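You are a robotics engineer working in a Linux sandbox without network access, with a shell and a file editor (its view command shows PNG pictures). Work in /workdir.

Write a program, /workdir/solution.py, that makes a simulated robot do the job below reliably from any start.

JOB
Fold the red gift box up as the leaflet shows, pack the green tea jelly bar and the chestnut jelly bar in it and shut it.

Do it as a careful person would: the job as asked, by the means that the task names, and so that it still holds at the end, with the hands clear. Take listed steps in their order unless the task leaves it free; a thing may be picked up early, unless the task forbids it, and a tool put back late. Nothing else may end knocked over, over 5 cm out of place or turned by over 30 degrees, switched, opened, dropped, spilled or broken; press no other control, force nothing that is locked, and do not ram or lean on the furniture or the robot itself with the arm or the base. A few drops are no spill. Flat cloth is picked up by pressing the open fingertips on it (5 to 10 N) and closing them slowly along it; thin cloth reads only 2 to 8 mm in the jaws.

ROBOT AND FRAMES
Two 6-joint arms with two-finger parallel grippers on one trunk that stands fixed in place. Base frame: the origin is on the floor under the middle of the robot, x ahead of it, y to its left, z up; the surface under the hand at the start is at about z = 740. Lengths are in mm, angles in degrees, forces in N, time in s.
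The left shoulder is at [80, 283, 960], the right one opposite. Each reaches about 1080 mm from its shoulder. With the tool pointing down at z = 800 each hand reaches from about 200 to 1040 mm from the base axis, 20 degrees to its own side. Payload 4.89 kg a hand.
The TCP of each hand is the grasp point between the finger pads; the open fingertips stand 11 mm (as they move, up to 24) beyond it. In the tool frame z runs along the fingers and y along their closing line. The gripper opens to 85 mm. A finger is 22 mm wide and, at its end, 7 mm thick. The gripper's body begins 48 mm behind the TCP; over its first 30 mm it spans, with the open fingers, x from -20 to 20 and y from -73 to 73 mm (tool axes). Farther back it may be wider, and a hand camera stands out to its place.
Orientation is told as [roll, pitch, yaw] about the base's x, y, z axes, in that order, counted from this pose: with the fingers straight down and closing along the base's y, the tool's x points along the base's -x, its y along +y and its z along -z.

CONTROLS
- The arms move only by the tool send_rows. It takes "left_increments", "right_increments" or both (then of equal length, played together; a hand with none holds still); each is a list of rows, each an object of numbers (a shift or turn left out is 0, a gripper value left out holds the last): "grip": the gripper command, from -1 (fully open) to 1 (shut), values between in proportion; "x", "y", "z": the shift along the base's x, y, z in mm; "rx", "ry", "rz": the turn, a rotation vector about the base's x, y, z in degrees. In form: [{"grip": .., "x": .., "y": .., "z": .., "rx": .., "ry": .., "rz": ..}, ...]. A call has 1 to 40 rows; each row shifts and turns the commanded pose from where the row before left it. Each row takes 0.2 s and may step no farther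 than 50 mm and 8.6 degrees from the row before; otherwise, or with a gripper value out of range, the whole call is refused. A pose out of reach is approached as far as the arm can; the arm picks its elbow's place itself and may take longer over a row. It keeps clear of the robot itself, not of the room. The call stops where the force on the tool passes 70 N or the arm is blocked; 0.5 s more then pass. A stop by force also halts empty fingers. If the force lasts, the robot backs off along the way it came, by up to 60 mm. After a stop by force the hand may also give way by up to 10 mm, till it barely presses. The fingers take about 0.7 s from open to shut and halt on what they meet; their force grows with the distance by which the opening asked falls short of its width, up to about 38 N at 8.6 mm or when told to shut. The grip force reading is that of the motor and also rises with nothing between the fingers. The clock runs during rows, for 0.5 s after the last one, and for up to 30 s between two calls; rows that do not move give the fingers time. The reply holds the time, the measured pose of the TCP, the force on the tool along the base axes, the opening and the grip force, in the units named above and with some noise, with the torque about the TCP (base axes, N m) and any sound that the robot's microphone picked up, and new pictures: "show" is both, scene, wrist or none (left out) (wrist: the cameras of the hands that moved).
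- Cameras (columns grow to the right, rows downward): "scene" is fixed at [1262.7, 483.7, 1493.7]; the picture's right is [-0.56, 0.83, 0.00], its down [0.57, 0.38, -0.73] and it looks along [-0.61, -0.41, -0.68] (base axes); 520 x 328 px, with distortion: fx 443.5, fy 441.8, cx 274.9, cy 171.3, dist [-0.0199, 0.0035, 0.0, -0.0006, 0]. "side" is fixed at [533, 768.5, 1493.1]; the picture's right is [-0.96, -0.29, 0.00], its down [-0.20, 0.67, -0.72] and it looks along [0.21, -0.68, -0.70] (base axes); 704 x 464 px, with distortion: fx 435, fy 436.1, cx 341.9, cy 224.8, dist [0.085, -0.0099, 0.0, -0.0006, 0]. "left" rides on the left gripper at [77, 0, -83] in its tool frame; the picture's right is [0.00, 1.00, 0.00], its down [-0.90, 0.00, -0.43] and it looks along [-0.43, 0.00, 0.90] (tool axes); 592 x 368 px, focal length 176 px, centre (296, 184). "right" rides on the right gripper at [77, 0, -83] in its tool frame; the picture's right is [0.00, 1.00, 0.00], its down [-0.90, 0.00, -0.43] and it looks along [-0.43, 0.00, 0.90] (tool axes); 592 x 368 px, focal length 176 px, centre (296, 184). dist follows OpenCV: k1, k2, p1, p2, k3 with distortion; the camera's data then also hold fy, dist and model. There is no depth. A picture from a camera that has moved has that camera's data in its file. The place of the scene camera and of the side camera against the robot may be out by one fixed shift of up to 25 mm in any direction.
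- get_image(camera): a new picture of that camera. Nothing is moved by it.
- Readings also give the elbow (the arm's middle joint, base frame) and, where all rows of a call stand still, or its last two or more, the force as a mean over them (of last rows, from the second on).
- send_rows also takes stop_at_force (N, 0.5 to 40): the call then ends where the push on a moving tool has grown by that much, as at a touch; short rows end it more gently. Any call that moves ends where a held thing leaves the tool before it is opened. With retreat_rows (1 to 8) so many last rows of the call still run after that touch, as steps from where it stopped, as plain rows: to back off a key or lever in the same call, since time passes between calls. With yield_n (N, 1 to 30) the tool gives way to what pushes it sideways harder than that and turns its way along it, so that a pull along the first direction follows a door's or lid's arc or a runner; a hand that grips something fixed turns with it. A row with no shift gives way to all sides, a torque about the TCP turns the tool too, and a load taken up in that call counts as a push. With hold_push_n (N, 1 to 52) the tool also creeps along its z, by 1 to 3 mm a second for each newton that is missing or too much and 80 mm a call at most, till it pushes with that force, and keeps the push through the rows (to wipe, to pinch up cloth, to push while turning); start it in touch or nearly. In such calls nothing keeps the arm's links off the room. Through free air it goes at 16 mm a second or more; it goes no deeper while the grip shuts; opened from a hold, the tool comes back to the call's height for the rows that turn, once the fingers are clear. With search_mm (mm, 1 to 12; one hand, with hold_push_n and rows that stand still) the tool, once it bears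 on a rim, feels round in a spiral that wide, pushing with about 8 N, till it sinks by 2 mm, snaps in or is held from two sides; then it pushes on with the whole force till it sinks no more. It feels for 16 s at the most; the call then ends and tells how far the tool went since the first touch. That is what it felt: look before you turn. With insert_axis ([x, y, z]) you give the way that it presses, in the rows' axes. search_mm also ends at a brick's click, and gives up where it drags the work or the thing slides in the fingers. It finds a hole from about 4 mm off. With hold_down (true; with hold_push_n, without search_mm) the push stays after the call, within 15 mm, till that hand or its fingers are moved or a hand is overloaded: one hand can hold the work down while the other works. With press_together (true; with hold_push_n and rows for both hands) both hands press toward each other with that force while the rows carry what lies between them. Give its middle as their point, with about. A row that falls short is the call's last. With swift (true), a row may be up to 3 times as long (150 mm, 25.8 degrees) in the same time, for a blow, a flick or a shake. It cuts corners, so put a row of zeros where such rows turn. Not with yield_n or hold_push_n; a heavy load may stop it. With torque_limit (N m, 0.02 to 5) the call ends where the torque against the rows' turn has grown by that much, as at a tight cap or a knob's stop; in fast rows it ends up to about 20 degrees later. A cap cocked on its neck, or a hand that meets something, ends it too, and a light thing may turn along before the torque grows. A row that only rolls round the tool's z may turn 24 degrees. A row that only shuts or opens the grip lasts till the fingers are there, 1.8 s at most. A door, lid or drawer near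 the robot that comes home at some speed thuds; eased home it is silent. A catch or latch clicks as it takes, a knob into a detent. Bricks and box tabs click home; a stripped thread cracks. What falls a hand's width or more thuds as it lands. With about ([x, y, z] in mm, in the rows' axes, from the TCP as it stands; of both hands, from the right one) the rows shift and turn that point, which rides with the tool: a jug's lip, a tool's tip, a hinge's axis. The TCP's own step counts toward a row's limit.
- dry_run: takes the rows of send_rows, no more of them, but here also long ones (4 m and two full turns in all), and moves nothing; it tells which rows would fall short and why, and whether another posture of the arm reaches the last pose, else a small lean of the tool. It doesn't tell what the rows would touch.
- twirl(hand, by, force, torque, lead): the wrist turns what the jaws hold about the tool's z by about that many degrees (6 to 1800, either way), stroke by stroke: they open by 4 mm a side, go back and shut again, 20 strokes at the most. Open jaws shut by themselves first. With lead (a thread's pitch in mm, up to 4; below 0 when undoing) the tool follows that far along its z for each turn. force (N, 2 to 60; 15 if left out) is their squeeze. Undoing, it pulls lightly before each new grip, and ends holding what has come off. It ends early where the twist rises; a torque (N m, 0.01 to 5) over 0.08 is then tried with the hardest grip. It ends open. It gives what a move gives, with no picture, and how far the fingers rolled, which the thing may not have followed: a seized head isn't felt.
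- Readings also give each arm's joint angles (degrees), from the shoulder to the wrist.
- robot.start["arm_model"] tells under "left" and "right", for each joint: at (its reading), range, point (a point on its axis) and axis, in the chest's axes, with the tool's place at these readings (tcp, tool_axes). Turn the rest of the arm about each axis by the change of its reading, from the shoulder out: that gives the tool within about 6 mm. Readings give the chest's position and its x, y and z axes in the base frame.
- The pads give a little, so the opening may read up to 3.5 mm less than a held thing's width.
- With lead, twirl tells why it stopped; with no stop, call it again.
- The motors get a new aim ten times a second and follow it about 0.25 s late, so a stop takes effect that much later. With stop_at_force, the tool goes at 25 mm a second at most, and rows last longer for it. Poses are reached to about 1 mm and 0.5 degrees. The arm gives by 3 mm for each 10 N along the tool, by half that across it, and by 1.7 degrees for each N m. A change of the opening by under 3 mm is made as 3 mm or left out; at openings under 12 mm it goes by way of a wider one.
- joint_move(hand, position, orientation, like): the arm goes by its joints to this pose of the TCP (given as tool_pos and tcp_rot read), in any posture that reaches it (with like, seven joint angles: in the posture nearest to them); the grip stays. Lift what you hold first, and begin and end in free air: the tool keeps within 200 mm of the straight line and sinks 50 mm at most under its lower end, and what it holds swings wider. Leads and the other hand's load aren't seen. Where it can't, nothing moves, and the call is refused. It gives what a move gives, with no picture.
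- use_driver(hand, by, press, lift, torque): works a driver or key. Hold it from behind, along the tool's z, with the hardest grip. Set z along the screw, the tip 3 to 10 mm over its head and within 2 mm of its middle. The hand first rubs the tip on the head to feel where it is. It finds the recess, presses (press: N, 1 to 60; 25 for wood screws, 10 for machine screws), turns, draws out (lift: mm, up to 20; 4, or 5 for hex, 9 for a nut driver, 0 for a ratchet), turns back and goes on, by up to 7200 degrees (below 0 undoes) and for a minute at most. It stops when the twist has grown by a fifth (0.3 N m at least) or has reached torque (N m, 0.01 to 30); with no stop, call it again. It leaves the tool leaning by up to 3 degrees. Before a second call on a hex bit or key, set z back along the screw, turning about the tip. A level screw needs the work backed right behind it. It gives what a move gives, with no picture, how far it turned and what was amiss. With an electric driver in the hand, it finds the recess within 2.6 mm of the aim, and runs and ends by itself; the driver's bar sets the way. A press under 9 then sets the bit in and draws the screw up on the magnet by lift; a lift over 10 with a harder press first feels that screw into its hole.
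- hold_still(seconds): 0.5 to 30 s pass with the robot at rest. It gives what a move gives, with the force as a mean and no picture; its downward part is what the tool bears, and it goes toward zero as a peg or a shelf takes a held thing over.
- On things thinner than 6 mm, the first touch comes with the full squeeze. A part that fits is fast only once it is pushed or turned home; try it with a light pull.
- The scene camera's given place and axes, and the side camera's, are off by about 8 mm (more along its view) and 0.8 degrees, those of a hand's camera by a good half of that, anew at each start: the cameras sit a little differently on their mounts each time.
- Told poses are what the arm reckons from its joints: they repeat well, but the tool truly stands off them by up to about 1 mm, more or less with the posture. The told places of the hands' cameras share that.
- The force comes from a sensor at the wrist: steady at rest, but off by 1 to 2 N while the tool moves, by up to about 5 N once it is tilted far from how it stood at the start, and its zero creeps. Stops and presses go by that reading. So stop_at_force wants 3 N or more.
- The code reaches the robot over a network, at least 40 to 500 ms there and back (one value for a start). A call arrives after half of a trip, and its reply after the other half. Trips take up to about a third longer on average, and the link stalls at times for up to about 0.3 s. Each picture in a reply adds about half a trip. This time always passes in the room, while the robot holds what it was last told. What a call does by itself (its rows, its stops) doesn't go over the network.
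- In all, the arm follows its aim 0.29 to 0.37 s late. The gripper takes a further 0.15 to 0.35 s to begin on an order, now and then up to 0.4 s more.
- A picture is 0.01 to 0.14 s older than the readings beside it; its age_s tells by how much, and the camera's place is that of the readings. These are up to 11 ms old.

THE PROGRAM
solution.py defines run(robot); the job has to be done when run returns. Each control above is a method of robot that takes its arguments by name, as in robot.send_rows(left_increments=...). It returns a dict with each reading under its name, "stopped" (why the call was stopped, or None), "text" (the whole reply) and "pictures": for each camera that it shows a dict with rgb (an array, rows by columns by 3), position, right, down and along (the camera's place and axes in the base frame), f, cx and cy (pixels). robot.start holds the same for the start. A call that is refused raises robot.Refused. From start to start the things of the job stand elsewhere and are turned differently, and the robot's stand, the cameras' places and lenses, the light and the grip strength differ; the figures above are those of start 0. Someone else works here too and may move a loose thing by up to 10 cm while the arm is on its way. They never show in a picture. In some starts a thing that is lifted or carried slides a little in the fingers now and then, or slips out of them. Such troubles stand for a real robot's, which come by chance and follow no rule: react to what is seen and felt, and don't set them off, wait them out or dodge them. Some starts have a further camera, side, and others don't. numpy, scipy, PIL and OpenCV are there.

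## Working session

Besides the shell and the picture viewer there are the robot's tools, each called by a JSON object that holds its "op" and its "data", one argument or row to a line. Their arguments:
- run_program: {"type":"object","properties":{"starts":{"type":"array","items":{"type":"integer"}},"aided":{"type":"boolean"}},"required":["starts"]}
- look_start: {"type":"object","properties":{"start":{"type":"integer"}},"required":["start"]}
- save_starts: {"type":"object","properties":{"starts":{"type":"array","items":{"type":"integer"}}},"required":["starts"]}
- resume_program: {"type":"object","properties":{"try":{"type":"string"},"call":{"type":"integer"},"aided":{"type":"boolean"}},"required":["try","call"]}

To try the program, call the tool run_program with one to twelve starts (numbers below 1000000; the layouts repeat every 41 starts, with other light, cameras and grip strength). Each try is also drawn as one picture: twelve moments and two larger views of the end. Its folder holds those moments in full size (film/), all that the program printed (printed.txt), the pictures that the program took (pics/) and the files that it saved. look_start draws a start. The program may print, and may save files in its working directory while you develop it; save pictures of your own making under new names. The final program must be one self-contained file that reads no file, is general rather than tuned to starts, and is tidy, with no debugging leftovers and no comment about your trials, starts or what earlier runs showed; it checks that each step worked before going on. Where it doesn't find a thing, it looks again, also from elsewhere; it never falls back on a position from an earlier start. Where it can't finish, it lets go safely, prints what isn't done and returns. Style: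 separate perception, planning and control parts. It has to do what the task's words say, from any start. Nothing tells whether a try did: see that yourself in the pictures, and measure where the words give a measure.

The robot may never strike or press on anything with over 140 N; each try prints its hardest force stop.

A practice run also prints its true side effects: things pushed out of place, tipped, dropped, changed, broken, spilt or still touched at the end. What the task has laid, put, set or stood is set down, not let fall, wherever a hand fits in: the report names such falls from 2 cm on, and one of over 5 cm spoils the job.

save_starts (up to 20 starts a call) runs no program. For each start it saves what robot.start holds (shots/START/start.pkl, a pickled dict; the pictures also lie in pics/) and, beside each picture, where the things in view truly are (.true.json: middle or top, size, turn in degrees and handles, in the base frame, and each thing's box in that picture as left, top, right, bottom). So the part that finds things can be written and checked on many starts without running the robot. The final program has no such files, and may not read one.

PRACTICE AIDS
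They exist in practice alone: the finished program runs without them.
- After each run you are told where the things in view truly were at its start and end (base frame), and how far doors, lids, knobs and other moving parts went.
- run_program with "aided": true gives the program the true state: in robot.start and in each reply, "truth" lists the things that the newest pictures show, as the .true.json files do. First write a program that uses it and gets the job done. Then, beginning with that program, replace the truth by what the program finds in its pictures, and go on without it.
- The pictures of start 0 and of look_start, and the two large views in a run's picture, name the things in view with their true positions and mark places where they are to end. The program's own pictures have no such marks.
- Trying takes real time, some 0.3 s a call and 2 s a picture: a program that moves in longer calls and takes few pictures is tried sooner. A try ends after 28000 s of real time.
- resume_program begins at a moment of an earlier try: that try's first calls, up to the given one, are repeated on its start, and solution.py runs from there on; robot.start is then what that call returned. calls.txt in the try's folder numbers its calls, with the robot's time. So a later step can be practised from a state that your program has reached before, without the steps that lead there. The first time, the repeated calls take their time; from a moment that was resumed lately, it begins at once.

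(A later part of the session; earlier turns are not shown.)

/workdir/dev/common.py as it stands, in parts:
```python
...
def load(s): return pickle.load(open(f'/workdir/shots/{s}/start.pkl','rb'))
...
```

```bash
cd /workdir; awk '$1>=118 && $1<=168 || $1>=179 && $1<=190' runs/046_start23/log.txt | cut -c1-150; echo;  awk '$1>=133 && $1<=137 || $1>=149 && $1<=154' runs/046_start25/log.txt | cut -c1-190; cd runs/046_start23; python3 - <<'E'
import pickle,numpy as np
from PIL import Image
import glob
a=pickle.load(open('look241.pkl','rb'))['pics']['right']['rgb']
fs=sorted(glob.glob('pics/*_left.png')); print(fs[-14:])
E
```

```text
118 t=241.2 (l F[-1.0, 0.8, 25.0]) r[12] [285.5, -50.9, 904.0] F[-0.2, -0.1, 0.6] g0.0/17.2 
119 t=243.3 (l F[-0.9, 1.1, 25.0]) r[7] [275.4, 20.3, 771.2] F[-0.3, -0.2, 0.6] g0.0/18.1 
120 t=245.3 (l F[-0.9, 0.9, 25.0]) r[6] [274.9, 20.2, 760.8] F[0.1, -0.5, 0.7] g0.0/17.8 
121 t=247.0 (l F[-0.1, 1.0, 24.4]) r[5] [278.7, 19.6, 761.1] F[-15.4, 1.4, 5.0] g0.0/18.3 
122 t=249.3 (l F[0.1, -0.6, 24.8]) r[8] [299.5, 17.0, 804.9] F[-0.7, 0.2, -0.2] g0.0/17.8 
123 t=250.8 (l F[0.2, -0.8, 24.3]) r[4] [269.3, 20.4, 770.5] F[-0.5, 0.3, 0.1] g0.0/17.5 
124 t=252.9 (l F[0.6, -0.8, 24.2]) r[7] [278.6, 20.0, 760.5] F[-10.3, 1.1, 1.1] g0.0/17.8 
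125 t=255.2 (l F[0.3, -0.9, 24.4]) r[8] [300.0, 17.1, 805.2] F[-0.7, 0.0, -0.2] g0.0/17.5 
126 t=256.7 (l F[0.6, -0.3, 24.4]) r[4] [269.3, 20.6, 770.6] F[0.0, -0.1, 1.1] g0.0/17.9 
127 t=258.8 (l F[0.7, -0.8, 24.0]) r[7] [278.6, 19.6, 760.0] F[-10.8, 1.5, 2.3] g0.0/18.5 
128 t=261.1 (l F[1.0, -0.7, 24.5]) r[8] [299.1, 17.5, 805.3] F[-4.2, -0.4, 1.4] g0.0/11.9 
129 t=262.6 (l F[0.9, -0.4, 24.4]) r[4] [270.6, 20.4, 770.3] F[-0.8, 0.1, 0.9] g0.0/17.9 
130 t=271.1 (l F[0.7, -0.4, 24.8]) r[39] [403.5, -33.4, 824.5] F[-0.3, -0.6, 2.0] g46.2/0.5 
131 t=272.5 (l F[0.9, -0.8, 24.2]) r[3] [404.8, -33.6, 814.9] F[0.7, -0.5, 3.3] g46.2/0.9 
132 t=274.4 (l F[0.9, -0.7, 23.9]) r[6] [405.5, -33.4, 801.5] F[0.2, -1.0, 7.8] g31.1/1.1 
133 t=276.5 l[7] [483.6, 38.6, 873.7] F[0.4, -0.6, 0.5] g0.0/17.8 (r F[0.1, 0.0, 3.3]) 
134 t=279.6 (l F[0.3, -0.4, 0.5]) r[8] [393.4, -31.8, 787.2] F[-0.8, 1.1, 6.6] g7.8/4.6 
135 t=281.9 l[5] [407.1, 45.9, 826.3] F[-0.1, 0.0, 0.5] g0.0/17.4 (r F[-0.1, -0.4, 0.8]) 
136 t=283.4 (l F[-0.2, -0.2, 0.6]) r[3] [393.8, -32.8, 785.2] F[-0.6, -0.2, 0.1] g7.8/3.3 
137 t=284.9 l[4] [407.3, 45.6, 820.8] F[-2.0, 0.9, 9.6] g0.0/17.7 (r F[-1.0, -0.1, 0.2]) 
138 t=286.0 l[2] [409.0, 45.7, 818.7] F[3.5, -1.9, 10.7] g0.0/18.2 (r F[-3.0, 0.0, 0.4]) 
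139 t=287.1 l[2] [408.0, 46.3, 814.6] F[2.3, -0.5, 8.6] g0.0/17.3 (r F[-1.8, 0.1, 0.5]) 
140 t=289.2 (l F[2.5, -0.6, 8.3]) r[3] [393.0, -32.4, 785.0] F[-2.9, -1.8, 0.6] g7.0/5.7 
141 t=290.4 l[2] [408.0, 46.4, 814.5] F[2.2, -0.3, 10.8] g0.0/18.0 (r F[-2.7, -1.9, 0.7]) 
142 t=291.5 l[2] [408.2, 46.4, 814.4] F[1.4, -0.1, 15.6] g0.0/17.6 (r F[-2.1, -1.9, 0.4]) 
143 t=292.6 l[2] [408.9, 46.5, 813.7] F[1.3, -0.1, 17.3] g0.0/17.2 (r F[-2.1, -2.0, 0.4]) 
144 t=294.1 l[4] [407.4, 46.4, 826.4] F[0.0, -1.0, 0.4] g0.0/17.9 (r F[0.0, -0.1, 0.6]) 
145 t=295.6 (l F[-0.1, -0.9, 0.1]) r[3] [393.3, -32.4, 785.5] F[0.1, -0.2, 0.0] g14.1/0.1 
146 t=297.3 (l F[0.0, -0.9, 0.3]) r[3] [393.3, -32.3, 785.5] F[-0.1, -0.4, 0.2] g7.0/1.0 
147 t=299.5 l[4] [407.5, 46.4, 816.9] F[0.1, -0.8, 0.0] g0.0/17.9 (r F[0.1, 0.0, 1.5]) 
148 t=301.9 l[2] [407.9, 46.6, 814.3] F[2.2, -0.9, 2.5] g0.0/17.4 (r F[-1.4, -0.5, 0.2]) 
149 t=303.0 l[2] [407.8, 46.5, 814.3] F[2.5, 0.8, 5.8] g0.0/17.9 (r F[-1.6, -1.5, 0.3]) 
150 t=304.5 (l F[2.7, 0.3, 5.5]) r[3] [393.0, -32.5, 784.8] F[-2.1, -0.9, -0.3] g7.0/16.7 
151 t=305.6 l[2] [408.1, 46.4, 814.2] F[0.6, -0.5, 8.6] g0.0/17.5 (r F[-1.9, -0.9, 0.2]) 
152 t=306.8 l[2] [408.0, 46.4, 814.1] F[2.3, -0.5, 12.8] g0.0/17.7 (r F[-2.5, -0.6, 0.3]) 
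153 t=308.5 l[2] [408.1, 46.3, 813.9] F[1.0, -0.4, 18.3] g0.0/18.2 (r F[0.1, -0.4, 0.1]) 
154 t=310.0 l[4] [407.3, 46.4, 826.6] F[-0.2, -1.2, -0.1] g0.0/17.4 (r F[0.0, -0.3, -0.2]) 
155 t=311.7 (l F[0.0, -1.0, 0.1]) r[3] [393.6, -32.5, 785.0] F[-0.1, -0.5, 0.2] g14.4/1.5 
156 t=313.2 (l F[-0.1, -1.0, -0.1]) r[3] [393.6, -32.5, 784.9] F[-0.1, -0.4, -0.3] g8.1/1.2 
157 t=314.7 l[4] [408.5, 46.1, 819.6] F[2.9, -0.7, 6.4] g0.0/18.4 (r F[-1.6, -0.1, 0.1]) 
158 t=315.8 l[2] [407.2, 46.4, 814.3] F[1.1, -0.3, 1.9] g0.0/17.9 (r F[-1.5, -0.3, -0.2]) 
159 t=316.9 l[2] [407.4, 46.4, 814.2] F[0.6, -0.3, 5.9] g0.0/17.5 (r F[-0.6, -0.2, -0.3]) 
160 t=318.6 (l F[1.0, -0.3, 5.7]) r[3] [393.2, -32.5, 784.8] F[-1.6, 0.0, -0.3] g7.8/13.3 
161 t=319.8 l[2] [407.6, 46.4, 814.1] F[-0.6, 0.1, 8.8] g0.0/18.5 (r F[-1.7, 0.2, -0.2]) 
162 t=320.9 l[2] [408.2, 46.1, 814.1] F[-1.3, 0.5, 13.8] g0.0/17.4 (r F[-1.0, -0.5, -0.2]) 
163 t=322.0 l[2] [408.1, 46.2, 814.0] F[0.5, 0.6, 18.4] g0.0/17.7 (r F[-1.0, -0.1, -0.1]) 
164 t=324.1 l[4] [406.8, 46.5, 826.1] F[0.2, -0.5, 0.4] g0.0/17.7 (r F[0.1, -0.2, 0.7]) 
165 t=325.8 (l F[0.3, -0.5, 0.4]) r[3] [393.6, -32.5, 785.2] F[0.3, -0.1, 0.1] g14.4/0.9 
166 t=326.9 l[2] [406.8, 46.6, 886.6] F[-0.3, -0.5, 0.4] g0.0/18.2 (r F[0.2, -0.1, 0.1]) 
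167 t=329.3 (l F[-2.8, 1.6, 24.6]) r[8] [394.0, -35.1, 873.4] F[3.2, -3.5, -24.2] g30.3/0.0 
168 t=331.2 l[6] [514.1, 116.3, 976.6] F[0.6, -0.5, 0.1] g0.0/17.0 r[6] [513.5, -127.5, 975.9] F[-2.0, 0.9, 1.6] g0.0/16.2 
179 t=345.4 (l F[-3.9, -1.4, 23.0]) r[12] [280.0, -56.7, 904.3] F[-0.2, -0.5, 0.3] g0.0/16.0 
180 t=352.5 (l F[-3.7, -1.8, 23.4]) r[32] [408.9, -38.2, 808.5] F[-1.6, -0.1, 0.5] g46.2/0.3 
181 t=355.0 (l F[-3.5, -1.7, 23.0]) r[5] [402.0, -37.5, 798.9] F[-0.1, -0.3, 0.8] g31.4/0.3 
182 t=357.7 l[7] [479.2, 35.4, 873.1] F[-0.1, -0.5, 0.2] g0.0/18.0 (r F[0.1, -0.6, 0.4]) 
183 t=360.8 (l F[0.0, -0.5, 0.1]) r[8] [390.8, -36.5, 786.0] F[0.0, -0.6, 1.3] g12.9/1.1 
184 t=362.5 l[5] [402.6, 42.6, 827.4] F[0.1, -0.3, 0.4] g0.0/18.1 (r F[-0.5, -0.6, 0.5]) 
185 t=363.8 (l F[0.3, -0.3, 0.7]) r[3] [390.6, -36.3, 786.0] F[-0.5, -0.7, 0.5] g6.3/1.6 
186 t=365.3 l[4] [404.2, 41.9, 819.6] F[-0.5, -0.3, 10.4] g0.0/17.7 (r F[0.0, -0.4, 0.4]) 
187 t=366.4 l[2] [404.3, 42.0, 818.3] F[0.3, 0.1, 14.5] g0.0/18.1 (r F[-0.3, -0.6, 0.4]) 
188 t=367.5 l[2] [404.4, 42.0, 817.8] F[0.3, 0.4, 18.0] g0.0/17.7 (r F[0.4, -0.7, 0.6]) heard: click, click
189 t=368.6 l[2] [402.9, 42.5, 885.5] F[0.0, -0.9, 0.0] g0.0/17.0 (r F[-0.2, -0.7, 0.4]) 
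190 t=370.9 (l F[-3.1, 2.2, 27.0]) r[8] [390.9, -39.7, 873.7] F[3.1, -3.3, -27.0] g30.3/0.1 

133 t=259.0 l[40] [731.0, 93.7, 795.3] F[-0.3, 0.0, -0.5] g4.3/0.1 (r F[-4.4, -1.2, 23.6]) 
134 t=267.7 l[39] [745.0, 122.1, 850.7] F[0.0, -0.7, -1.0] g41.5/0.0 (r F[-3.8, -1.9, 23.2]) 
135 t=276.6 l[40] [579.0, 105.1, 847.3] F[0.4, -0.4, -0.7] g42.5/0.0 (r F[-3.0, -1.2, 22.9]) 
136 t=283.6 l[31] [583.4, 119.5, 851.3] F[0.0, -0.6, -0.9] g42.5/0.0 (r F[-2.1, -4.2, 23.9]) 
137 t=285.1 (l F[-0.2, -0.5, -1.0]) r[3] [665.6, 7.2, 881.5] F[-1.1, -0.6, 0.9] g0.0/27.0 
149 t=312.7 (l F[-5.7, 0.4, 24.4]) r[40] [734.9, -16.3, 795.7] F[-0.2, -0.6, 0.3] g4.3/0.0 
150 t=321.4 (l F[-3.8, 2.1, 23.4]) r[39] [746.9, -45.3, 852.0] F[-0.6, 0.2, 0.3] g42.5/0.0 
151 t=330.2 (l F[-3.7, 1.2, 23.8]) r[40] [582.1, -20.6, 847.9] F[-0.6, -0.1, 0.4] g41.9/0.1 
152 t=335.5 (l F[5.1, 5.6, 25.6]) r[31] [631.2, -51.6, 792.5] F[-1.0, -2.0, -0.5] g9.6/2.1 stopped in row 22 (right hand): the held thing left the tool; the commanded pose is now the measure
153 t=338.4 (l F[4.8, 4.3, 23.2]) r[10] [588.4, -35.8, 851.0] F[-0.5, -0.3, -0.1] g41.5/0.0 
154 t=340.0 l[3] [674.4, 73.2, 880.9] F[-1.2, -0.4, -0.8] g0.0/26.3 (r F[-0.5, -0.1, 0.2]) 
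['pics/338_left.png', 'pics/340_left.png', 'pics/343_left.png', 'pics/348_left.png', 'pics/352_left.png', 'pics/354_left.png', 'pics/357_left.png', 'pics/361_left.png', 'pics/365_left.png', 'pics/368_left.png', 'pics/371_left.png', 'pics/375_left.png', 'pics/379_left.png', 'pics/381_left.png']
```

```bash
cd /workdir; ls; ls src dev runs | head -100; wc -l src/*.py dev/dbg.py
```

```text
__pycache__
dev
pics
runs
shots
solution.py
src
start0
dev:
70_tray_aided_v1.py
70_tray_aided_v2.py
arm.py
build.sh
common.py
dbg.py
geo.py
handview.py
lib0.py
m1.png
m2.png
mk.sh
mkt.sh
mosaic.py
ortho.py
sheet.py
t_perc.py
t_reach.py
t_table.py

runs:
003_start0
004_start8
005_start8
006_start8
007_start8
008_start8
009_start8
010_start8
011_start8
012_start8
013_start8
014_start8
015_start8
016_start8
017_start8
018_start8
019_start8
020_start8
021_start8
022_start8
023_start8
024_start8
025_start8
026_start8
027_start8
028_start8
029_start8
030_start8
031_start8
032_start8
033_start8
034_start8
035_start8
036_start8
037_start1
037_start13
037_start16
037_start20
037_start23
037_start24
037_start25
037_start31
037_start34
037_start35
038_start31
039_start31
040_start31
041_start31
042_start31
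043_start31
044_start31
045_start31
046_start23
046_start25

src:
10_base.py
20_shapes.py
30_sight.py
40_plan.py
50_hands.py
60_job.py
   61 src/10_base.py
   63 src/20_shapes.py
  277 src/30_sight.py
  290 src/40_plan.py
  129 src/50_hands.py
  477 src/60_job.py
   69 dev/dbg.py
 1366 total
```

```bash
cd /workdir; cat src/10_base.py src/20_shapes.py
```

```text
"""Folds the red gift box, packs the two jelly bars in it and shuts it.

Parts: the shapes of the things, perception, planning, control, and the job that ties them together.
Lengths are in mm, angles in degrees, forces in N.
"""
import re

import cv2
import numpy as np
from scipy import ndimage
from scipy.spatial.transform import Rotation

HAND = {-1: "left", 1: "right"}         # by side: the sign of x in the box frame
UP = np.array([0.0, 0.0, 1.0])
DOWN = np.diag([-1.0, 1.0, -1.0])       # tool axes at roll = pitch = yaw = 0
ROUGH_TABLE_HEIGHT = 740.0              # until it is seen and felt
GIVE = 0.3                              # mm for each N along the tool


class Failed(Exception):
    """A step did not work."""


def vec(*values):
    return np.array(values, float)


def sin(degrees):
    return np.sin(np.radians(degrees))


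def cos(degrees):
    return np.cos(np.radians(degrees))


def wrap(degrees, period=360.0):
    return (degrees + period / 2) % period - period / 2


def turn(degrees):
    """Rotation matrix about z."""
    return vec((cos(degrees), -sin(degrees), 0), (sin(degrees), cos(degrees), 0), (0, 0, 1))


class Frame:
    """A level frame: origin in base coordinates and yaw."""

    def __init__(self, origin, yaw):
        self.origin, self.yaw = np.array(origin, float), float(yaw)
        self.axes = turn(yaw)

    def to_base(self, points):
        return np.asarray(points, float) @ self.axes.T + self.origin

    def from_base(self, points):
        return (np.asarray(points, float) - self.origin) @ self.axes

    def pose(self, point, axes, tool_point, *gap):
        """The TCP pose that puts tool_point at point, with the jaws' opening if one is given."""
        axes = self.axes @ axes
        return (self.to_base(point) - axes @ tool_point, axes, *gap)


# ======================================================================================
# The things. Box frame: origin under the middle of the box's floor, x to its right,
# y toward the lid, z up. A fold's angle is 0 when flat and grows as it is folded in.
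# ======================================================================================

CARD = 1.5
BAR = vec(52, 100, 23)
BARS = {-1: ("green tea jelly bar", "green"), 1: ("chestnut jelly bar", "yellow")}


def _across(*half):
    """An outline that is the same on both sides, from its right half."""
    return list(half) + [(-x, y) for x, y in reversed(half)]


# name: (the panel it hangs on, a point of its crease, the way it lies from there, its outline when flat)
PANELS = {
    "floor": (None, (0, 0), (0, 0), _across((91, -64.5), (91, 64.5))),
    "front wall": ("floor", (0, -64.5), (0, -1), _across((91, -116.5), (91, -64.5))),
    "wall top": ("front wall", (0, -116.5), (0, -1), _across((88.5, -121.5), (91, -116.5))),
    "inner wall": ("wall top", (0, -121.5), (0, -1), _across((86.3, -172), (88.5, -121.5))),
    "back wall": ("floor", (0, 64.5), (0, 1), _across((91, 64.5), (91, 116.6))),
    "lid": ("back wall", (0, 116.6), (0, 1), _across((87.5, 116.6), (87.5, 238.7))),
    "flap": ("lid", (0, 238.7), (0, 1), _across((84.7, 238.7), (71.5, 283.5))),
}
for _side, _name in HAND.items():
    for _panel, (_parent, *_plan) in {
        "side": ("floor", (91, 0), (1, 0), (91, -62.25), (143, -62.25), (143, 62.25), (91, 62.25)),
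        "front ear": (_name + " side", (0, -62.25), (0, -1),
                      (92.5, -122.7), (132.7, -122.7), (142, -101), (142, -62.25), (92.5, -62.25)),
        "back ear": (_name + " side", (0, 62.25), (0, 1),
                     (92.5, 62.25), (142, 62.25), (142, 98), (132.7, 119.5), (92.5, 119.5)),
        "wing": ("lid", (87.5, 0), (1, 0), (87.5, 120), (103, 125.5), (114, 137), (124, 152), (133.5, 174),
                 (133.5, 216.7), (87.5, 235.3)),
        "tab": ("inner wall", (0, -172), (0, -1), (33, -173.7), (67, -173.7), (67, -165), (33, -165)),
    }.items():
        _crease, _way, *_outline = [(_side * x, y) for x, y in _plan]
        PANELS[f"{_name} {_panel}"] = (_parent, _crease, _way, _outline)


def slab(outline, thickness):
    return vec(*[(x, y, z) for z in (0, thickness) for x, y in outline])


def box_parts(folds):
    """The corners of each panel in the box frame, for the angles of the folds."""
    placed, parts = {None: (np.eye(3), np.zeros(3))}, []
    for name, (parent, crease, (dx, dy), outline) in PANELS.items():
        axes, shift = placed[parent]
        if folds.get(name):
            hinge = vec(*crease, CARD / 2)
            bend = Rotation.from_rotvec(folds[name] * vec(dy, -dx, 0), degrees=True).as_matrix()
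            axes, shift = axes @ bend, shift + axes @ (hinge - bend @ hinge)
        placed[name] = axes, shift
        parts.append(slab(outline, CARD) @ axes.T + shift)
    return parts


def bar_parts(_folds=None):
    x, y = BAR[:2] / 2
    return [slab(_across((x, -y), (x, y)), BAR[2])]
```

```bash
cd /workdir; cat src/30_sight.py
```

```text
# ======================================================================================
# Perception: the known shapes are fitted to the outlines that the hand cameras see.
# ======================================================================================

class View:
    """One picture of a hand's camera, sorted by colour."""

    def __init__(self, hand, picture):
        self.hand = hand
        self.position = vec(*picture["position"])
        self.axes = np.stack([picture[key] for key in ("right", "down", "along")], 1)
        self.focal, self.middle = picture["f"], vec(picture["cx"], picture["cy"]) - 0.5
        self.rgb = np.asarray(picture["rgb"], np.float32)
        red, green, blue = cv2.split(cv2.GaussianBlur(self.rgb, (0, 0), 0.7))
        total = red + green + blue + 30
        blueness = (blue - red) / total
        self.masks = {
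            "red": ((red - 2 * green + blue) / total > 0.08) & (blueness < -0.12),
            "green": ((green - red) / total > 0.03) & ((green - blue) / total > 0.06),
            "yellow": ((green - blue) / total > 0.13) & (red > green) & (red < 2 * green - blue),
            "mat": (blueness > 0.045) & (blue > green) & (total > 110),
        }

    def camera(self, mount):
        """Place and axes, with the mount's error (a shift and a small turn) taken out."""
        return (self.position + self.axes @ mount[:3],
                self.axes @ Rotation.from_rotvec(mount[3:], degrees=True).as_matrix())

    def project(self, points, mount):
        position, axes = self.camera(mount)
        seen = (points - position) @ axes
        return self.middle + self.focal * seen[..., :2] / np.maximum(seen[..., 2:], 10.0)

    def votes(self, colour):
        """For each pixel: 1 where it shows that colour, -1 where it shows what the thing would hide."""
        behind = self.masks["mat"] if colour == "red" else self.masks["mat"] | self.masks["red"]
        return self.masks[colour].astype(np.float32) - behind


def sample(image, pixels):
    pixels = pixels.astype(np.float32)
    return cv2.remap(image, pixels[..., 0], pixels[..., 1], cv2.INTER_LINEAR)


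def paint(shape, outlines):
    """A mask of the convex hulls of the outlines, given as (column, row)."""
    mask = np.zeros(shape, np.uint8)
    for outline in outlines:
        cv2.fillConvexPoly(mask, cv2.convexHull(np.round(16 * outline).astype(np.int32)), 1, shift=4)
    return mask


def outline_marks(view, outlines, colour, reach):
    """Looks for the thing's edge across its expected outline.

    Gives for each edge point found the corners it lies between, how far between them, the outline's
    normal and the point itself; and at how many places the outline was looked for.
    """
    covered = paint(view.rgb.shape[:2], outlines).astype(np.float32)
    ends, shares, normals, first = [], [], [], 0
    for outline in outlines:
        hull = cv2.convexHull(outline.astype(np.float32), returnPoints=False)[:, 0]
        for a, b in zip(hull, np.roll(hull, -1)):
            along = outline[b] - outline[a]
            length = np.linalg.norm(along)
            if 5 < length < 1000:
                for share in np.linspace(2.5 / length, 1 - 2.5 / length, int(length / 3)):
                    ends.append((first + a, first + b))
                    shares.append([share])
                    normals.append(vec(along[1], -along[0]) / length)
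        first += len(outline)
    ends, shares = np.array(ends, int).reshape(-1, 2), np.reshape(shares, (-1, 1))
    normals, corners = np.reshape(normals, (-1, 2)), np.concatenate(outlines)
    points = corners[ends[:, 0]] * (1 - shares) + corners[ends[:, 1]] * shares
    free = np.all((points > 4) & (points < vec(*covered.shape[::-1]) - 5), 1)
    if not free.any():
        return ends[free], shares[free], normals[free], points[free], 0
    free &= sample(covered, points[:, None] + normals[:, None] * vec(1.8, 3, 5)[:, None]).max(1) < 0.5
    ends, shares, normals, points = ends[free], shares[free], normals[free], points[free]
    if not free.any():
        return ends, shares, normals, points, 0

    steps = np.arange(-reach - 2.5, reach + 2.6, 0.5)
    lines = points[:, None] + normals[:, None] * steps[:, None]
    votes = sample(view.votes(colour), lines)
    tint = sample(view.rgb @ TINTS[colour].astype(np.float32), lines)
    inner, outer = slice(None, -10), slice(10, None)
    drop = (tint[:, 3:-7] - tint[:, 7:-3]) * (votes[:, inner] > 0.5) * (votes[:, outer] < -0.5)
    best = np.argmax(drop * (1 - 0.4 * np.abs(steps[5:-5]) / reach), 1)
    found = drop[np.arange(len(best)), best] > 10
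    edge = np.take_along_axis(tint, best[:, None] + np.arange(11), 1)
    inside = np.clip((edge - edge[:, -1:]) / np.maximum(edge[:, :1] - edge[:, -1:], 1), 0, 1)
    offsets = steps[best] + 0.5 * (inside.sum(1) - 0.5)
    marks = ends, shares, normals, points + normals * offsets[:, None]
    return (*(values[found] for values in marks), int(np.count_nonzero(np.any(votes, 1))))


TINTS = {"red": vec(1, 0, -1), "green": vec(-0.5, 1, -0.5), "yellow": vec(0, 1, -1)}
CELL = 4.0                              # of the maps of the table top


def map_cells(middle, reach):
    """A square of points on the table top, rows along x and columns along y."""
    steps = np.arange(-int(reach / CELL), int(reach / CELL) + 1) * CELL
    return middle + np.stack([*np.meshgrid(steps, steps, indexing="ij"), np.zeros((len(steps),) * 2)], -1)


class Eyes:
    """Finds the table, the box and the bars; knows the table's height and how the cameras sit."""

    def __init__(self, table_height):
        self.height = table_height
        self.mounts = {hand: np.zeros(6) for hand in HAND.values()}
        self.agreement = 0.0            # of the last outline fitted

    def _mapped(self, view, image, cells):
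        return sample(image.astype(np.float32), view.project(cells, self.mounts[view.hand]))

    def _outlines(self, view, parts, frame):
        return [view.project(frame.to_base(part), self.mounts[view.hand]) for part in parts]

    def search(self, views, parts, colour, middle, reach, yaws, within=None):
        """The frame, up to `reach` from the middle, whose shape covers most of that colour."""
        middle, shapes = vec(*middle[:2], self.height), {}
        for view in views:
            camera = view.camera(self.mounts[view.hand])[0] - middle
            for yaw in yaws:
                turned = [part @ turn(yaw).T for part in parts]
                shapes[view, yaw] = [(camera + (part - camera) * camera[2] / (camera[2] - part[:, 2:]))[:, 1::-1] / CELL
                                     for part in turned]
        half = min(150, int(max(np.abs(outline).max() for shape in shapes.values() for outline in shape)) + 1)
        cells = map_cells(middle, reach + half * CELL)
        maps = {view: self._mapped(view, view.votes(colour), cells) for view in views}
        places = cells[half:-half, half:-half]
        best = 0.0, None
        for yaw in yaws:
            stencils = {view: paint((2 * half + 1,) * 2, [outline + half for outline in shapes[view, yaw]])
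                        for view in views}
            scores = sum(cv2.matchTemplate(maps[view], stencil.astype(np.float32), cv2.TM_CCORR)
                         for view, stencil in stencils.items())
            if within:
                scores = scores * within(places)
            if scores.max() > best[0]:
                best = scores.max(), Frame(places[np.unravel_index(scores.argmax(), scores.shape)], yaw)
        return best[1]

    def _fit(self, views, colour, model, values, spreads, reaches):
        """Adjusts the values of model(values) -> (parts in the base frame, mounts) to the edges seen.

        Gives them with the share of the visible outline that agrees.
        """
        first, values, agreeing, tried = vec(*values), vec(*values), 0, 0
        for reach in reaches:
            parts, mounts = model(values)
            marks = [outline_marks(view, [view.project(part, mounts[view.hand]) for part in parts], colour, reach)
                     for view in views]

            def misses(trial):
                parts, mounts = model(trial)
                corners, gaps = np.concatenate(parts), []
                for view, (ends, shares, normals, points, _) in zip(views, marks):
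                    pixels = view.project(corners, mounts[view.hand])
                    expected = pixels[ends[:, 0]] * (1 - shares) + pixels[ends[:, 1]] * shares
                    gaps.append(np.sum((expected - points) * normals, 1))
                return np.concatenate(gaps)

            gaps = misses(values)
            slopes = np.stack([(misses(values + 0.05 * unit) - gaps) / 0.05 for unit in np.eye(len(values))], 1)
            step, stiffness = np.zeros(len(values)), 1 / vec(*spreads) ** 2
            for _ in range(8):
                weights = 1 / (1 + ((gaps + slopes @ step) * 6 / reach) ** 2)
                step = -np.linalg.solve(slopes.T @ (slopes * weights[:, None]) + np.diag(stiffness),
                                        slopes.T @ (gaps * weights) + stiffness * (values - first))
            values = values + step
            agreeing, tried = np.count_nonzero(np.abs(gaps + slopes @ step) < 1.2), sum(m[-1] for m in marks)
        return values, agreeing / max(tried, 25)

    def calibrate(self, views, frame, felt=False):
        """Learns the cameras' mounts and, unless it was felt, the table's height from the flat blank."""
        flat = box_parts({})

        def model(values):
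            placed = Frame((*values[:2], values[3]), values[2])
            return [placed.to_base(part) for part in flat], dict(zip(HAND.values(), values[4:].reshape(2, 6)))

        values = [*frame.origin[:2], frame.yaw, self.height, *np.concatenate(list(self.mounts.values()))]
        spreads = [100, 100, 30, 0.01 if felt else 20] + 2 * [3, 3, 3, 0.4, 0.4, 0.4]
        values, agreement = self._fit(views, "red", model, values, spreads, (12, 8, 5, 3, 3))
        if agreement < 0.5:
            return None
        self.height, self.mounts = values[3], model(values)[1]
        return Frame((*values[:2], self.height), values[2])

    def refine(self, views, shape, colour, frame, folds, loose=()):
        """Fits the frame and the folds named; gives None where the outline does not agree."""
        def model(values):
            placed = Frame((*values[:2], self.height), values[2])
            return [placed.to_base(part) for part in shape({**folds, **dict(zip(loose, values[3:]))})], self.mounts

        values = [*frame.origin[:2], frame.yaw] + [folds.get(name, 0.0) for name in loose]
        values, agreement = self._fit(views, colour, model, values, [30, 30, 10] + [2] * len(loose), (8, 5, 3, 3))
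        self.agreement = agreement
        if agreement < 0.45:
            return None
        folds.update(zip(loose, values[3:]))
        return Frame((*values[:2], self.height), values[2])

    def _likeliest_angle(self, views, frame, folds, name):
        """Tries a fold at all angles; keeps the expected one unless the pictures speak against it."""
        expected, votes = folds.get(name, 0.0), [view.votes("red") for view in views]

        def score(angle):
            parts = box_parts({**folds, name: angle})
            return sum(float(np.sum(vote * paint(vote.shape, self._outlines(view, parts, frame))))
                       for view, vote in zip(views, votes)) - 1.5 * abs(angle - expected)
        return max([expected, *range(-50 if "ear" in name else 0, 131, 10)], key=score)

    def box(self, views, frame, folds, unsure=()):
        """Finds the box near where it was; corrects the angles in `folds` that are named as unsure."""
        for reach, yaws in ((24, range(-6, 7, 3)), (140, range(-45, 46, 3))):
            found = self.search(views, box_parts(folds), "red", frame.origin, reach, frame.yaw + vec(*yaws))
            if found is None:
                continue
            angles = dict(folds)
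            found = self.refine(views, box_parts, "red", found, angles) or found
            for name in unsure:
                angles[name] = self._likeliest_angle(views, found, angles, name)
            found = self.refine(views, box_parts, "red", found, angles, unsure)
            if found and (self.agreement > 0.7 or reach > 100):
                folds.update(angles)
                return found
        return None

    def bar(self, views, colour, middle, reach, within=None):
        yaws = np.arange(-180, 0, 7.5)
        found = self.search(views, bar_parts(), colour, middle, reach, yaws, within)
        found = found and self.search(views, bar_parts(), colour, found.origin, 24, yaws, within)
        return found and self.refine(views, bar_parts, colour, found, {})

    def table(self, views, blank):
        """Maps the free part of the table top: the mat, and what lies flat or small on it."""
        middle = vec(700, 0, self.height)
        cells = map_cells(middle, 720)
        mat = np.max([self._mapped(view, view.masks["mat"], cells) for view in views], 0) > 0.5
        mat = ndimage.binary_opening(mat, iterations=2)
        free = mat | (paint(mat.shape, [(blank.to_base(part) - cells[0, 0])[:, 1::-1] / CELL
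                                        for part in box_parts({})]) > 0)
        labels, _ = ndimage.label(ndimage.binary_closing(free, iterations=2))
        free = labels == np.bincount(labels[labels > 0], minlength=1).argmax()
        free = ndimage.binary_fill_holes(ndimage.binary_closing(free, np.ones((13, 13))))
        return Table(cells[0, 0], free)


class Table:
    """Where on the table top there is room."""

    def __init__(self, corner, free):
        self.corner = corner
        self.clearance = CELL * ndimage.distance_transform_edt(np.pad(free, 1))[1:-1, 1:-1]
        starts = free.argmax(0)
        first = int(np.median(starts[free.any(0)]))
        self.near = corner[0] + CELL * first
        beyond = ~free[first + 40:]
        self.ends = np.where(free[first + 40], self.near + CELL * (39 + beyond.argmax(0)), np.inf)

    def _index(self, values, axis):
        return np.clip(np.round((values - self.corner[axis]) / CELL).astype(int), 0, len(self.ends) - 1)

    def room(self, points):
        """How far points lie from the table's edge and from what stands on it."""
        return self.clearance[self._index(points[..., 0], 0), self._index(points[..., 1], 1)]

    def far(self, ys):
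        """How far along x the table is free at each y."""
        return self.ends[self._index(ys, 1)]
```

```bash
cd /workdir; cat src/40_plan.py
```

```text
# ======================================================================================
# Planning: where the box is to lie, and the paths of the hands. A path is a list of
# (TCP position, tool axes[, opening]) in the base frame. Nothing here moves the robot.
# ======================================================================================

SQUARE = -90.0                          # the box's yaw with its front toward the robot
EASY_X = 590.0                          # where both hands get at the box best
RIGHT, BACK = vec(1, 0, 0), vec(0, 1, 0)


def tip(gap=0.0):
    """The point between the fingertips' ends, in the tool frame, at an opening."""
    return vec(0, 0, np.sqrt(57.5 ** 2 - (gap / 2 - 5.7) ** 2) - 33.2)


TIP = tip()


def tool_axes(camera, up=UP):
    """Tool axes with the fingers pointing against `up` and the camera toward `camera`."""
    z = -np.asarray(up, float) / np.linalg.norm(up)
    x = camera - z * (camera @ z)
    x = x / np.linalg.norm(x)
    return np.stack([x, np.cross(z, x), z], 1)


def outward(side, lean=0.0):
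    """Tool axes in the box frame, with the camera and the lean toward the hand's own side."""
    return tool_axes(side * RIGHT, vec(side * sin(lean), 0, cos(lean)))


def overview_pose(side, x, height, y=220):
    return vec(x, -side * y, height + 390), DOWN, 85


def look_pose(side, middle):
    return Frame(middle, SQUARE).pose((side * 110, 0, 215), outward(side, 30), TIP, 0)


class Places:
    """Where the box lies for each stage, between the table's edge and what stands behind."""

    def __init__(self, table, height):
        def behind(y):
            return table.far(y + np.arange(-100, 101, CELL)).min()

        y = max(np.arange(-60, 61, 20), key=lambda y: min(behind(y) - table.near, 500) - 0.05 * abs(y))
        near, far = table.near, behind(y)
        if far - near > 488:
            tray = np.clip(EASY_X, near + 190, far - 298)
        else:
            tray = min(near + 155, far - 298)   # the inner wall's edge stands clear of the table's
        lid = min(far - 365, max(EASY_X, near + 80))
        shut = max(lid, min(EASY_X - 30, far - 275))
        self.tray, self.lid, self.shut = (Frame((x, y, height), SQUARE) for x in (tray, lid, shut))


def blank_rim():
    """Points along the convex outline of the flat blank."""
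    corners = cv2.convexHull(np.concatenate(box_parts({}))[:, :2].astype(np.float32))[:, 0]
    rim = np.concatenate([np.linspace(a, b, 12) for a, b in zip(corners, np.roll(corners, -1, 0))])
    return np.pad(rim, ((0, 0), (0, 1)))


def sweep(start, goal, table):
    """The frames through which the flat blank is slid and turned to the goal."""
    middle, rim, angle = vec(0, 55, 0), blank_rim(), wrap(goal.yaw - start.yaw)
    angle += np.clip(0.4 * angle, -9, 9)    # the fingertips slip a little
    frames = [start]
    for share in np.linspace(0, 1, int(abs(angle) / 8) + 3)[1:]:
        yaw = start.yaw + share * angle
        origin = (1 - share) * start.to_base(middle) + share * goal.to_base(middle) - turn(yaw) @ middle
        points = Frame(origin, yaw).to_base(rim)
        origin[0] += min(max(0.0, table.near - points[:, 0].min()), (table.far(points[:, 1]) - points[:, 0]).min() - 15)
        frames.append(Frame(origin, yaw))
    return frames


def sweep_paths(frames):
    """The paths of both hands' fingertips on the blank, for one stroke; half way they lie abreast."""
    if abs(frames[-1].yaw - frames[0].yaw) > 110:
        frames = frames[:len(frames) // 2 + 1]
    to_box, paths = frames[len(frames) // 2].axes.T, {}
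    for side, hand in HAND.items():
        way = to_box @ vec(0, -side, 0)
        axes = tool_axes(to_box @ vec(-0.3, -side, 0), UP + 0.2 * way)
        paths[hand] = [frame.pose(104 * way + CARD * UP, axes, TIP, 0) for frame in frames]
    return paths


def raised(path, height):
    return [(position + height * UP, *rest) for position, *rest in path]


def leeway(points, frames, places):
    """How far points keep from the blank on its way and from where the fingers work beside the box."""
    gaps = []
    for frame, width in [(frame, 143) for frame in frames] + [(places.tray, 190), (places.lid, 190)]:
        beyond = np.abs(frame.from_base(points)[..., :2] - (0, 55)) - (width, 229)
        gaps.append(np.linalg.norm(np.maximum(beyond, 0), axis=-1))
    return np.min(gaps, 0)


def parking_place(side, bar, frames, places, table):
    """The nearest place on the bar's own side where it is out of the way."""
    spots = map_cells(places.tray.to_base((side * 400, 30, 0)), 170)[::2, ::2].reshape(-1, 3)
    cost = (np.linalg.norm(spots - bar.origin, axis=1) + 10 * np.maximum(0, 90 - leeway(spots, frames, places))
            + 20 * np.maximum(0, 70 - table.room(spots)))
    return Frame(spots[cost.argmin()], SQUARE)


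def as_gripped(side, bar):
    """The bar's frame, turned by half a turn where that takes the camera away from the table's middle."""
    easy = SQUARE + 35 * side
    return Frame(bar.origin, easy + wrap(bar.yaw - easy, 180))


def bar_pose(bar, height, *gap):
    """The hand on a bar whose underside is that high."""
    return bar.pose((0, 0, 8 + height), tool_axes(-BACK), tip(BAR[0]), *gap)


def bar_slot(box, side):
    return Frame(box.to_base((side * 32.5, 2, 0)), box.yaw)


def carry_path(bar, box, side):
    """Takes a bar low over the table to the box, and over its wall to above its place."""
    start, path = box.from_base(bar.origin), []
    if side * start[0] > 170:
        path = [bar_pose(bar, 12)]
        path += [bar_pose(Frame(box.to_base((x, 2, 0)), box.yaw), 12) for x in (start[0], side * 160)]
        bar = Frame(box.to_base((side * 160, 2, 0)), box.yaw)
    return path + [bar_pose(bar, 66), bar_pose(bar_slot(box, side), 66)]


class Panel:
    """The paths that raise a panel lying on the table, with the narrow face of the shut fingers."""

    def __init__(self, box, edge, out, depth):
        self.box, self.edge, self.out, self.depth = box, vec(*edge, 0), out, depth
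        self.axes, self.lead = tool_axes(out), TIP - vec(11, 0, 0)

    def at(self, beyond, height):
        return self.box.pose(self.edge + beyond * self.out + height * UP, self.axes, self.lead, 0)

    def on_arc(self, angle, short, sink=0.0):
        """The fingertip at an angle round the crease, that much short of the panel's edge."""
        radius = self.depth - short
        return self.at(radius * cos(angle) - self.depth, radius * sin(angle) - sink)

    def flick(self, top):
        """Lifts the edge by friction until the crease gives, so that it stays a little off the table."""
        return [self.at(self.depth * (cos(a) - 1) - 4.5 + 1.5 * a / top, self.depth * sin(a))
                for a in (0, 3, 9, *np.linspace(16, top, int(top / 8) - 1))]

    def fold(self, peak):
        """Folds the raised panel over to the peak, for card springs back by about half."""
        path = [self.at(4, 1), self.at(-1.8, 1)] + [self.on_arc(a, 2, 6) for a in (12, 17, 23, 30, 37, 45)]
        path += [self.on_arc(60, 8, 3), self.on_arc(75, 11)]
        path += [self.on_arc(a, 8, -1) for a in np.arange(90, peak, 15)] + [self.on_arc(peak, 7, -1)] * 2
        return path + [self.on_arc(a, 7, -2) for a in np.arange(peak - 20, 80, -20)] + [
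            self.at(30 - self.depth, self.depth + 12), self.at(30 - self.depth, 110)]


def ear_path(box, side, end, stand):
    """Folds an ear (end: -1 front, 1 back) of a side that stands at that angle.

    The jaws turn it in like a fork, then pinch it against the side to set the crease.
    """
    up, inward = vec(side * cos(stand), 0, sin(stand)), vec(-side * sin(stand), 0, cos(stand))
    hinge, away = vec(side * 91, end * 62.25, CARD / 2), end * BACK

    def jaws(beyond, inside, height, gap, twist):
        axes = tool_axes(-away * cos(twist) - inward * sin(twist), up)
        return box.pose(hinge + height * up + beyond * away + inside * inward, axes, TIP, gap)

    def fork(angle, height=28, gap=5):
        return jaws(42 * cos(angle), 42 * sin(angle), height, gap, angle)

    def tongs(beyond, gap, clear=6, height=26):
        return jaws(beyond, gap / 2 - clear, height, gap, 180)

    path = [jaws(33, -17, 85, 54, 0), jaws(33, -17, 28, 54, 0), jaws(34, -14, 28, 34, 0), jaws(37, -8, 28, 18, 0),
            jaws(40, -3, 28, 5, 0), fork(0)]
    path += [fork(a) for a in (*range(0, 125, 8), *range(125, 70, -8))]
    path += [fork(70, 28, 20), fork(70, 80, 20), tongs(47, 42, 6, 80)]
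    path += [tongs(47, 42), tongs(20, 42), tongs(0, 42), tongs(-12, 34), tongs(-24, 28)]
    path += [tongs(-28, 24, 5), tongs(-28, 16, 3)] + [tongs(-28, 10, 1)] * 5
    path += [tongs(-28, 18, 1), tongs(-28, 26, 0), tongs(-28, 34, 0), tongs(-20, 42, 0), tongs(0, 42, 1),
             tongs(18, 42, 3), tongs(18, 42, 3, 85)]
    return path


FRONT_GAP = 46                          # of the jaws that bring the front wall up


def front_path(box):
    """The right hand folds the raised inner wall over, brings the front wall up and turns to straddle it."""
    corner = tip(FRONT_GAP) + vec(-11, -FRONT_GAP / 2 - 3.5, 0)

    def at(y, z, camera=-BACK):
        return box.pose((29, y, z), tool_axes(camera), corner, FRONT_GAP)

    def on_arc(angle, radius, sink):
        return at(-119 - radius * cos(angle), radius * sin(angle) - sink)

    def on_inner_wall(wall):
        y, z = vec(-64.5, CARD / 2) + sum(length * vec(-cos(wall + angle), sin(wall + angle))
                                          for length, angle in ((52, 0), (5, 15), (36, 83)))
        return at(y, z)

    path = [at(-178, 8), at(-178, 3), at(-171, 3)] + [on_arc(a, 51, 6) for a in (12, 17, 23, 30, 37, 45)]
    path += [on_arc(60, 44, 3), on_arc(75, 39, 0), on_arc(88, 38, 0)]
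    return path + [on_inner_wall(a) for a in np.linspace(16, 90, 14)] + [at(-25, 62), at(-25, 62, RIGHT)]


def creased_front_path(box, start):
    """Brings up a front wall that has sprung back to that angle, with the lower finger of leaning jaws."""
    def at(wall, lean, above=0.0):
        axes = tool_axes(RIGHT, vec(0, -sin(lean), cos(lean)))
        point = (40, -66 - 46 * cos(wall), 46 * sin(wall) + above)
        return box.pose(point, axes, tip(FRONT_GAP) + (0, FRONT_GAP / 2, 0), FRONT_GAP)

    start = max(start - 25, 12)
    return [at(start, 38, 110), at(start, 38)] + [at(wall, 38) for wall in np.linspace(start, 90, 10)] + [at(90, 0)]


def straddle_path(box, stages):
    """The right hand's jaws across the front wall, from (outer finger's y, inner finger's y, height)."""
    return [box.pose((40, (outer + inner) / 2, z), outward(1), tip(inner - outer), inner - outer)
            for outer, inner, z in stages for _ in range(2)]


def ridge_pose(box, height, y=-57.3):
    """The left hand over the top of the front wall, which one of its shut fingers is to meet."""
    return box.pose((-45, y, height), outward(-1, 14), TIP + (11, 0, 0), 0)


def lid_point(x, wall, lid, along, inside=0.0):
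    """A point of the lid, for the folds of the back wall and of the lid."""
    def ray(angle):
        return vec(0, cos(angle), sin(angle))
    return vec(x, 64.5, CARD / 2) + 52.1 * ray(wall) + along * ray(wall + lid) + inside * ray(wall + lid + 90)


def wing_pose(box, wall, gap, above=0.0):
    """The right hand on the right wing, which serves as a handle for the back wall.

    It starts leaning away from the robot, the less the farther off the box is.
    """
    slope = np.interp(box.origin[0], (400, 590), (48, 68)) + 0.93 * wall
    point = lid_point(87.5, wall, 0, 62, 15) + above * UP
    return box.pose(point, tool_axes(-BACK, vec(0, cos(slope), sin(slope))), TIP, gap)


def lid_pose(box, wall, lid, x=68, along=None):
    """The right hand's shut fingers, from the side, against the lid's outer face.

    They bear close to the lid's crease until the back wall stands, or the wings would catch on the ears.
    """
    axes = tool_axes(-BACK, vec(sin(60), 0, cos(60)))
    normal = vec(0, sin(wall + lid), -cos(wall + lid))
    depth = min(axes @ vec(a, b, -c) @ normal for a in (-11, 11) for b in (-7, 7) for c in (0, 22))
    along = along or np.interp(lid, (10, 30, 45, 58, 70), (8, 18, 32, 60, 90))
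    return box.pose(lid_point(x, wall, lid, along, depth - CARD / 2), axes, TIP, 0)


def lid_paths(box, wall, lid):
    """The right hand goes beside the open lid; then under it, to stand the back wall up and tip the lid over."""
    entry = lid_pose(box, wall - 6, 0, x=130, along=35)
    lid = max(lid, 10)
    return raised([entry], 130) + [entry], (
        [lid_pose(box, wall - 6, 0, along=35)] + [lid_pose(box, a, lid, along=8) for a in np.linspace(wall + 10, 90, 11)]
        + [lid_pose(box, 90, a) for a in np.linspace(min(lid, 42), 42, 9)])


def stop_pose(box, off=0.0, height=30):
    """The left hand's shut fingers against the front wall, in line with the right hand's push."""
    return box.pose((60, -65.5 - off, height), tool_axes(-RIGHT, vec(0, -0.65, 1)), TIP + (0, 7, 0), 0)


def tuck_pose(box, lid, flap, along=30, off=0.0):
    """The left hand's shut fingers against the flap's outer face."""
    angle = 90 + lid + flap
    point = (lid_point(-5, 90, lid, 122.1) + along * vec(0, cos(angle), sin(angle))
             + (CARD / 2 + off) * vec(0, sin(angle), -cos(angle)))
    return box.pose(point, tool_axes(-RIGHT, vec(-0.3, -0.5, 1)), TIP + (0, 7, 0), 0)
```

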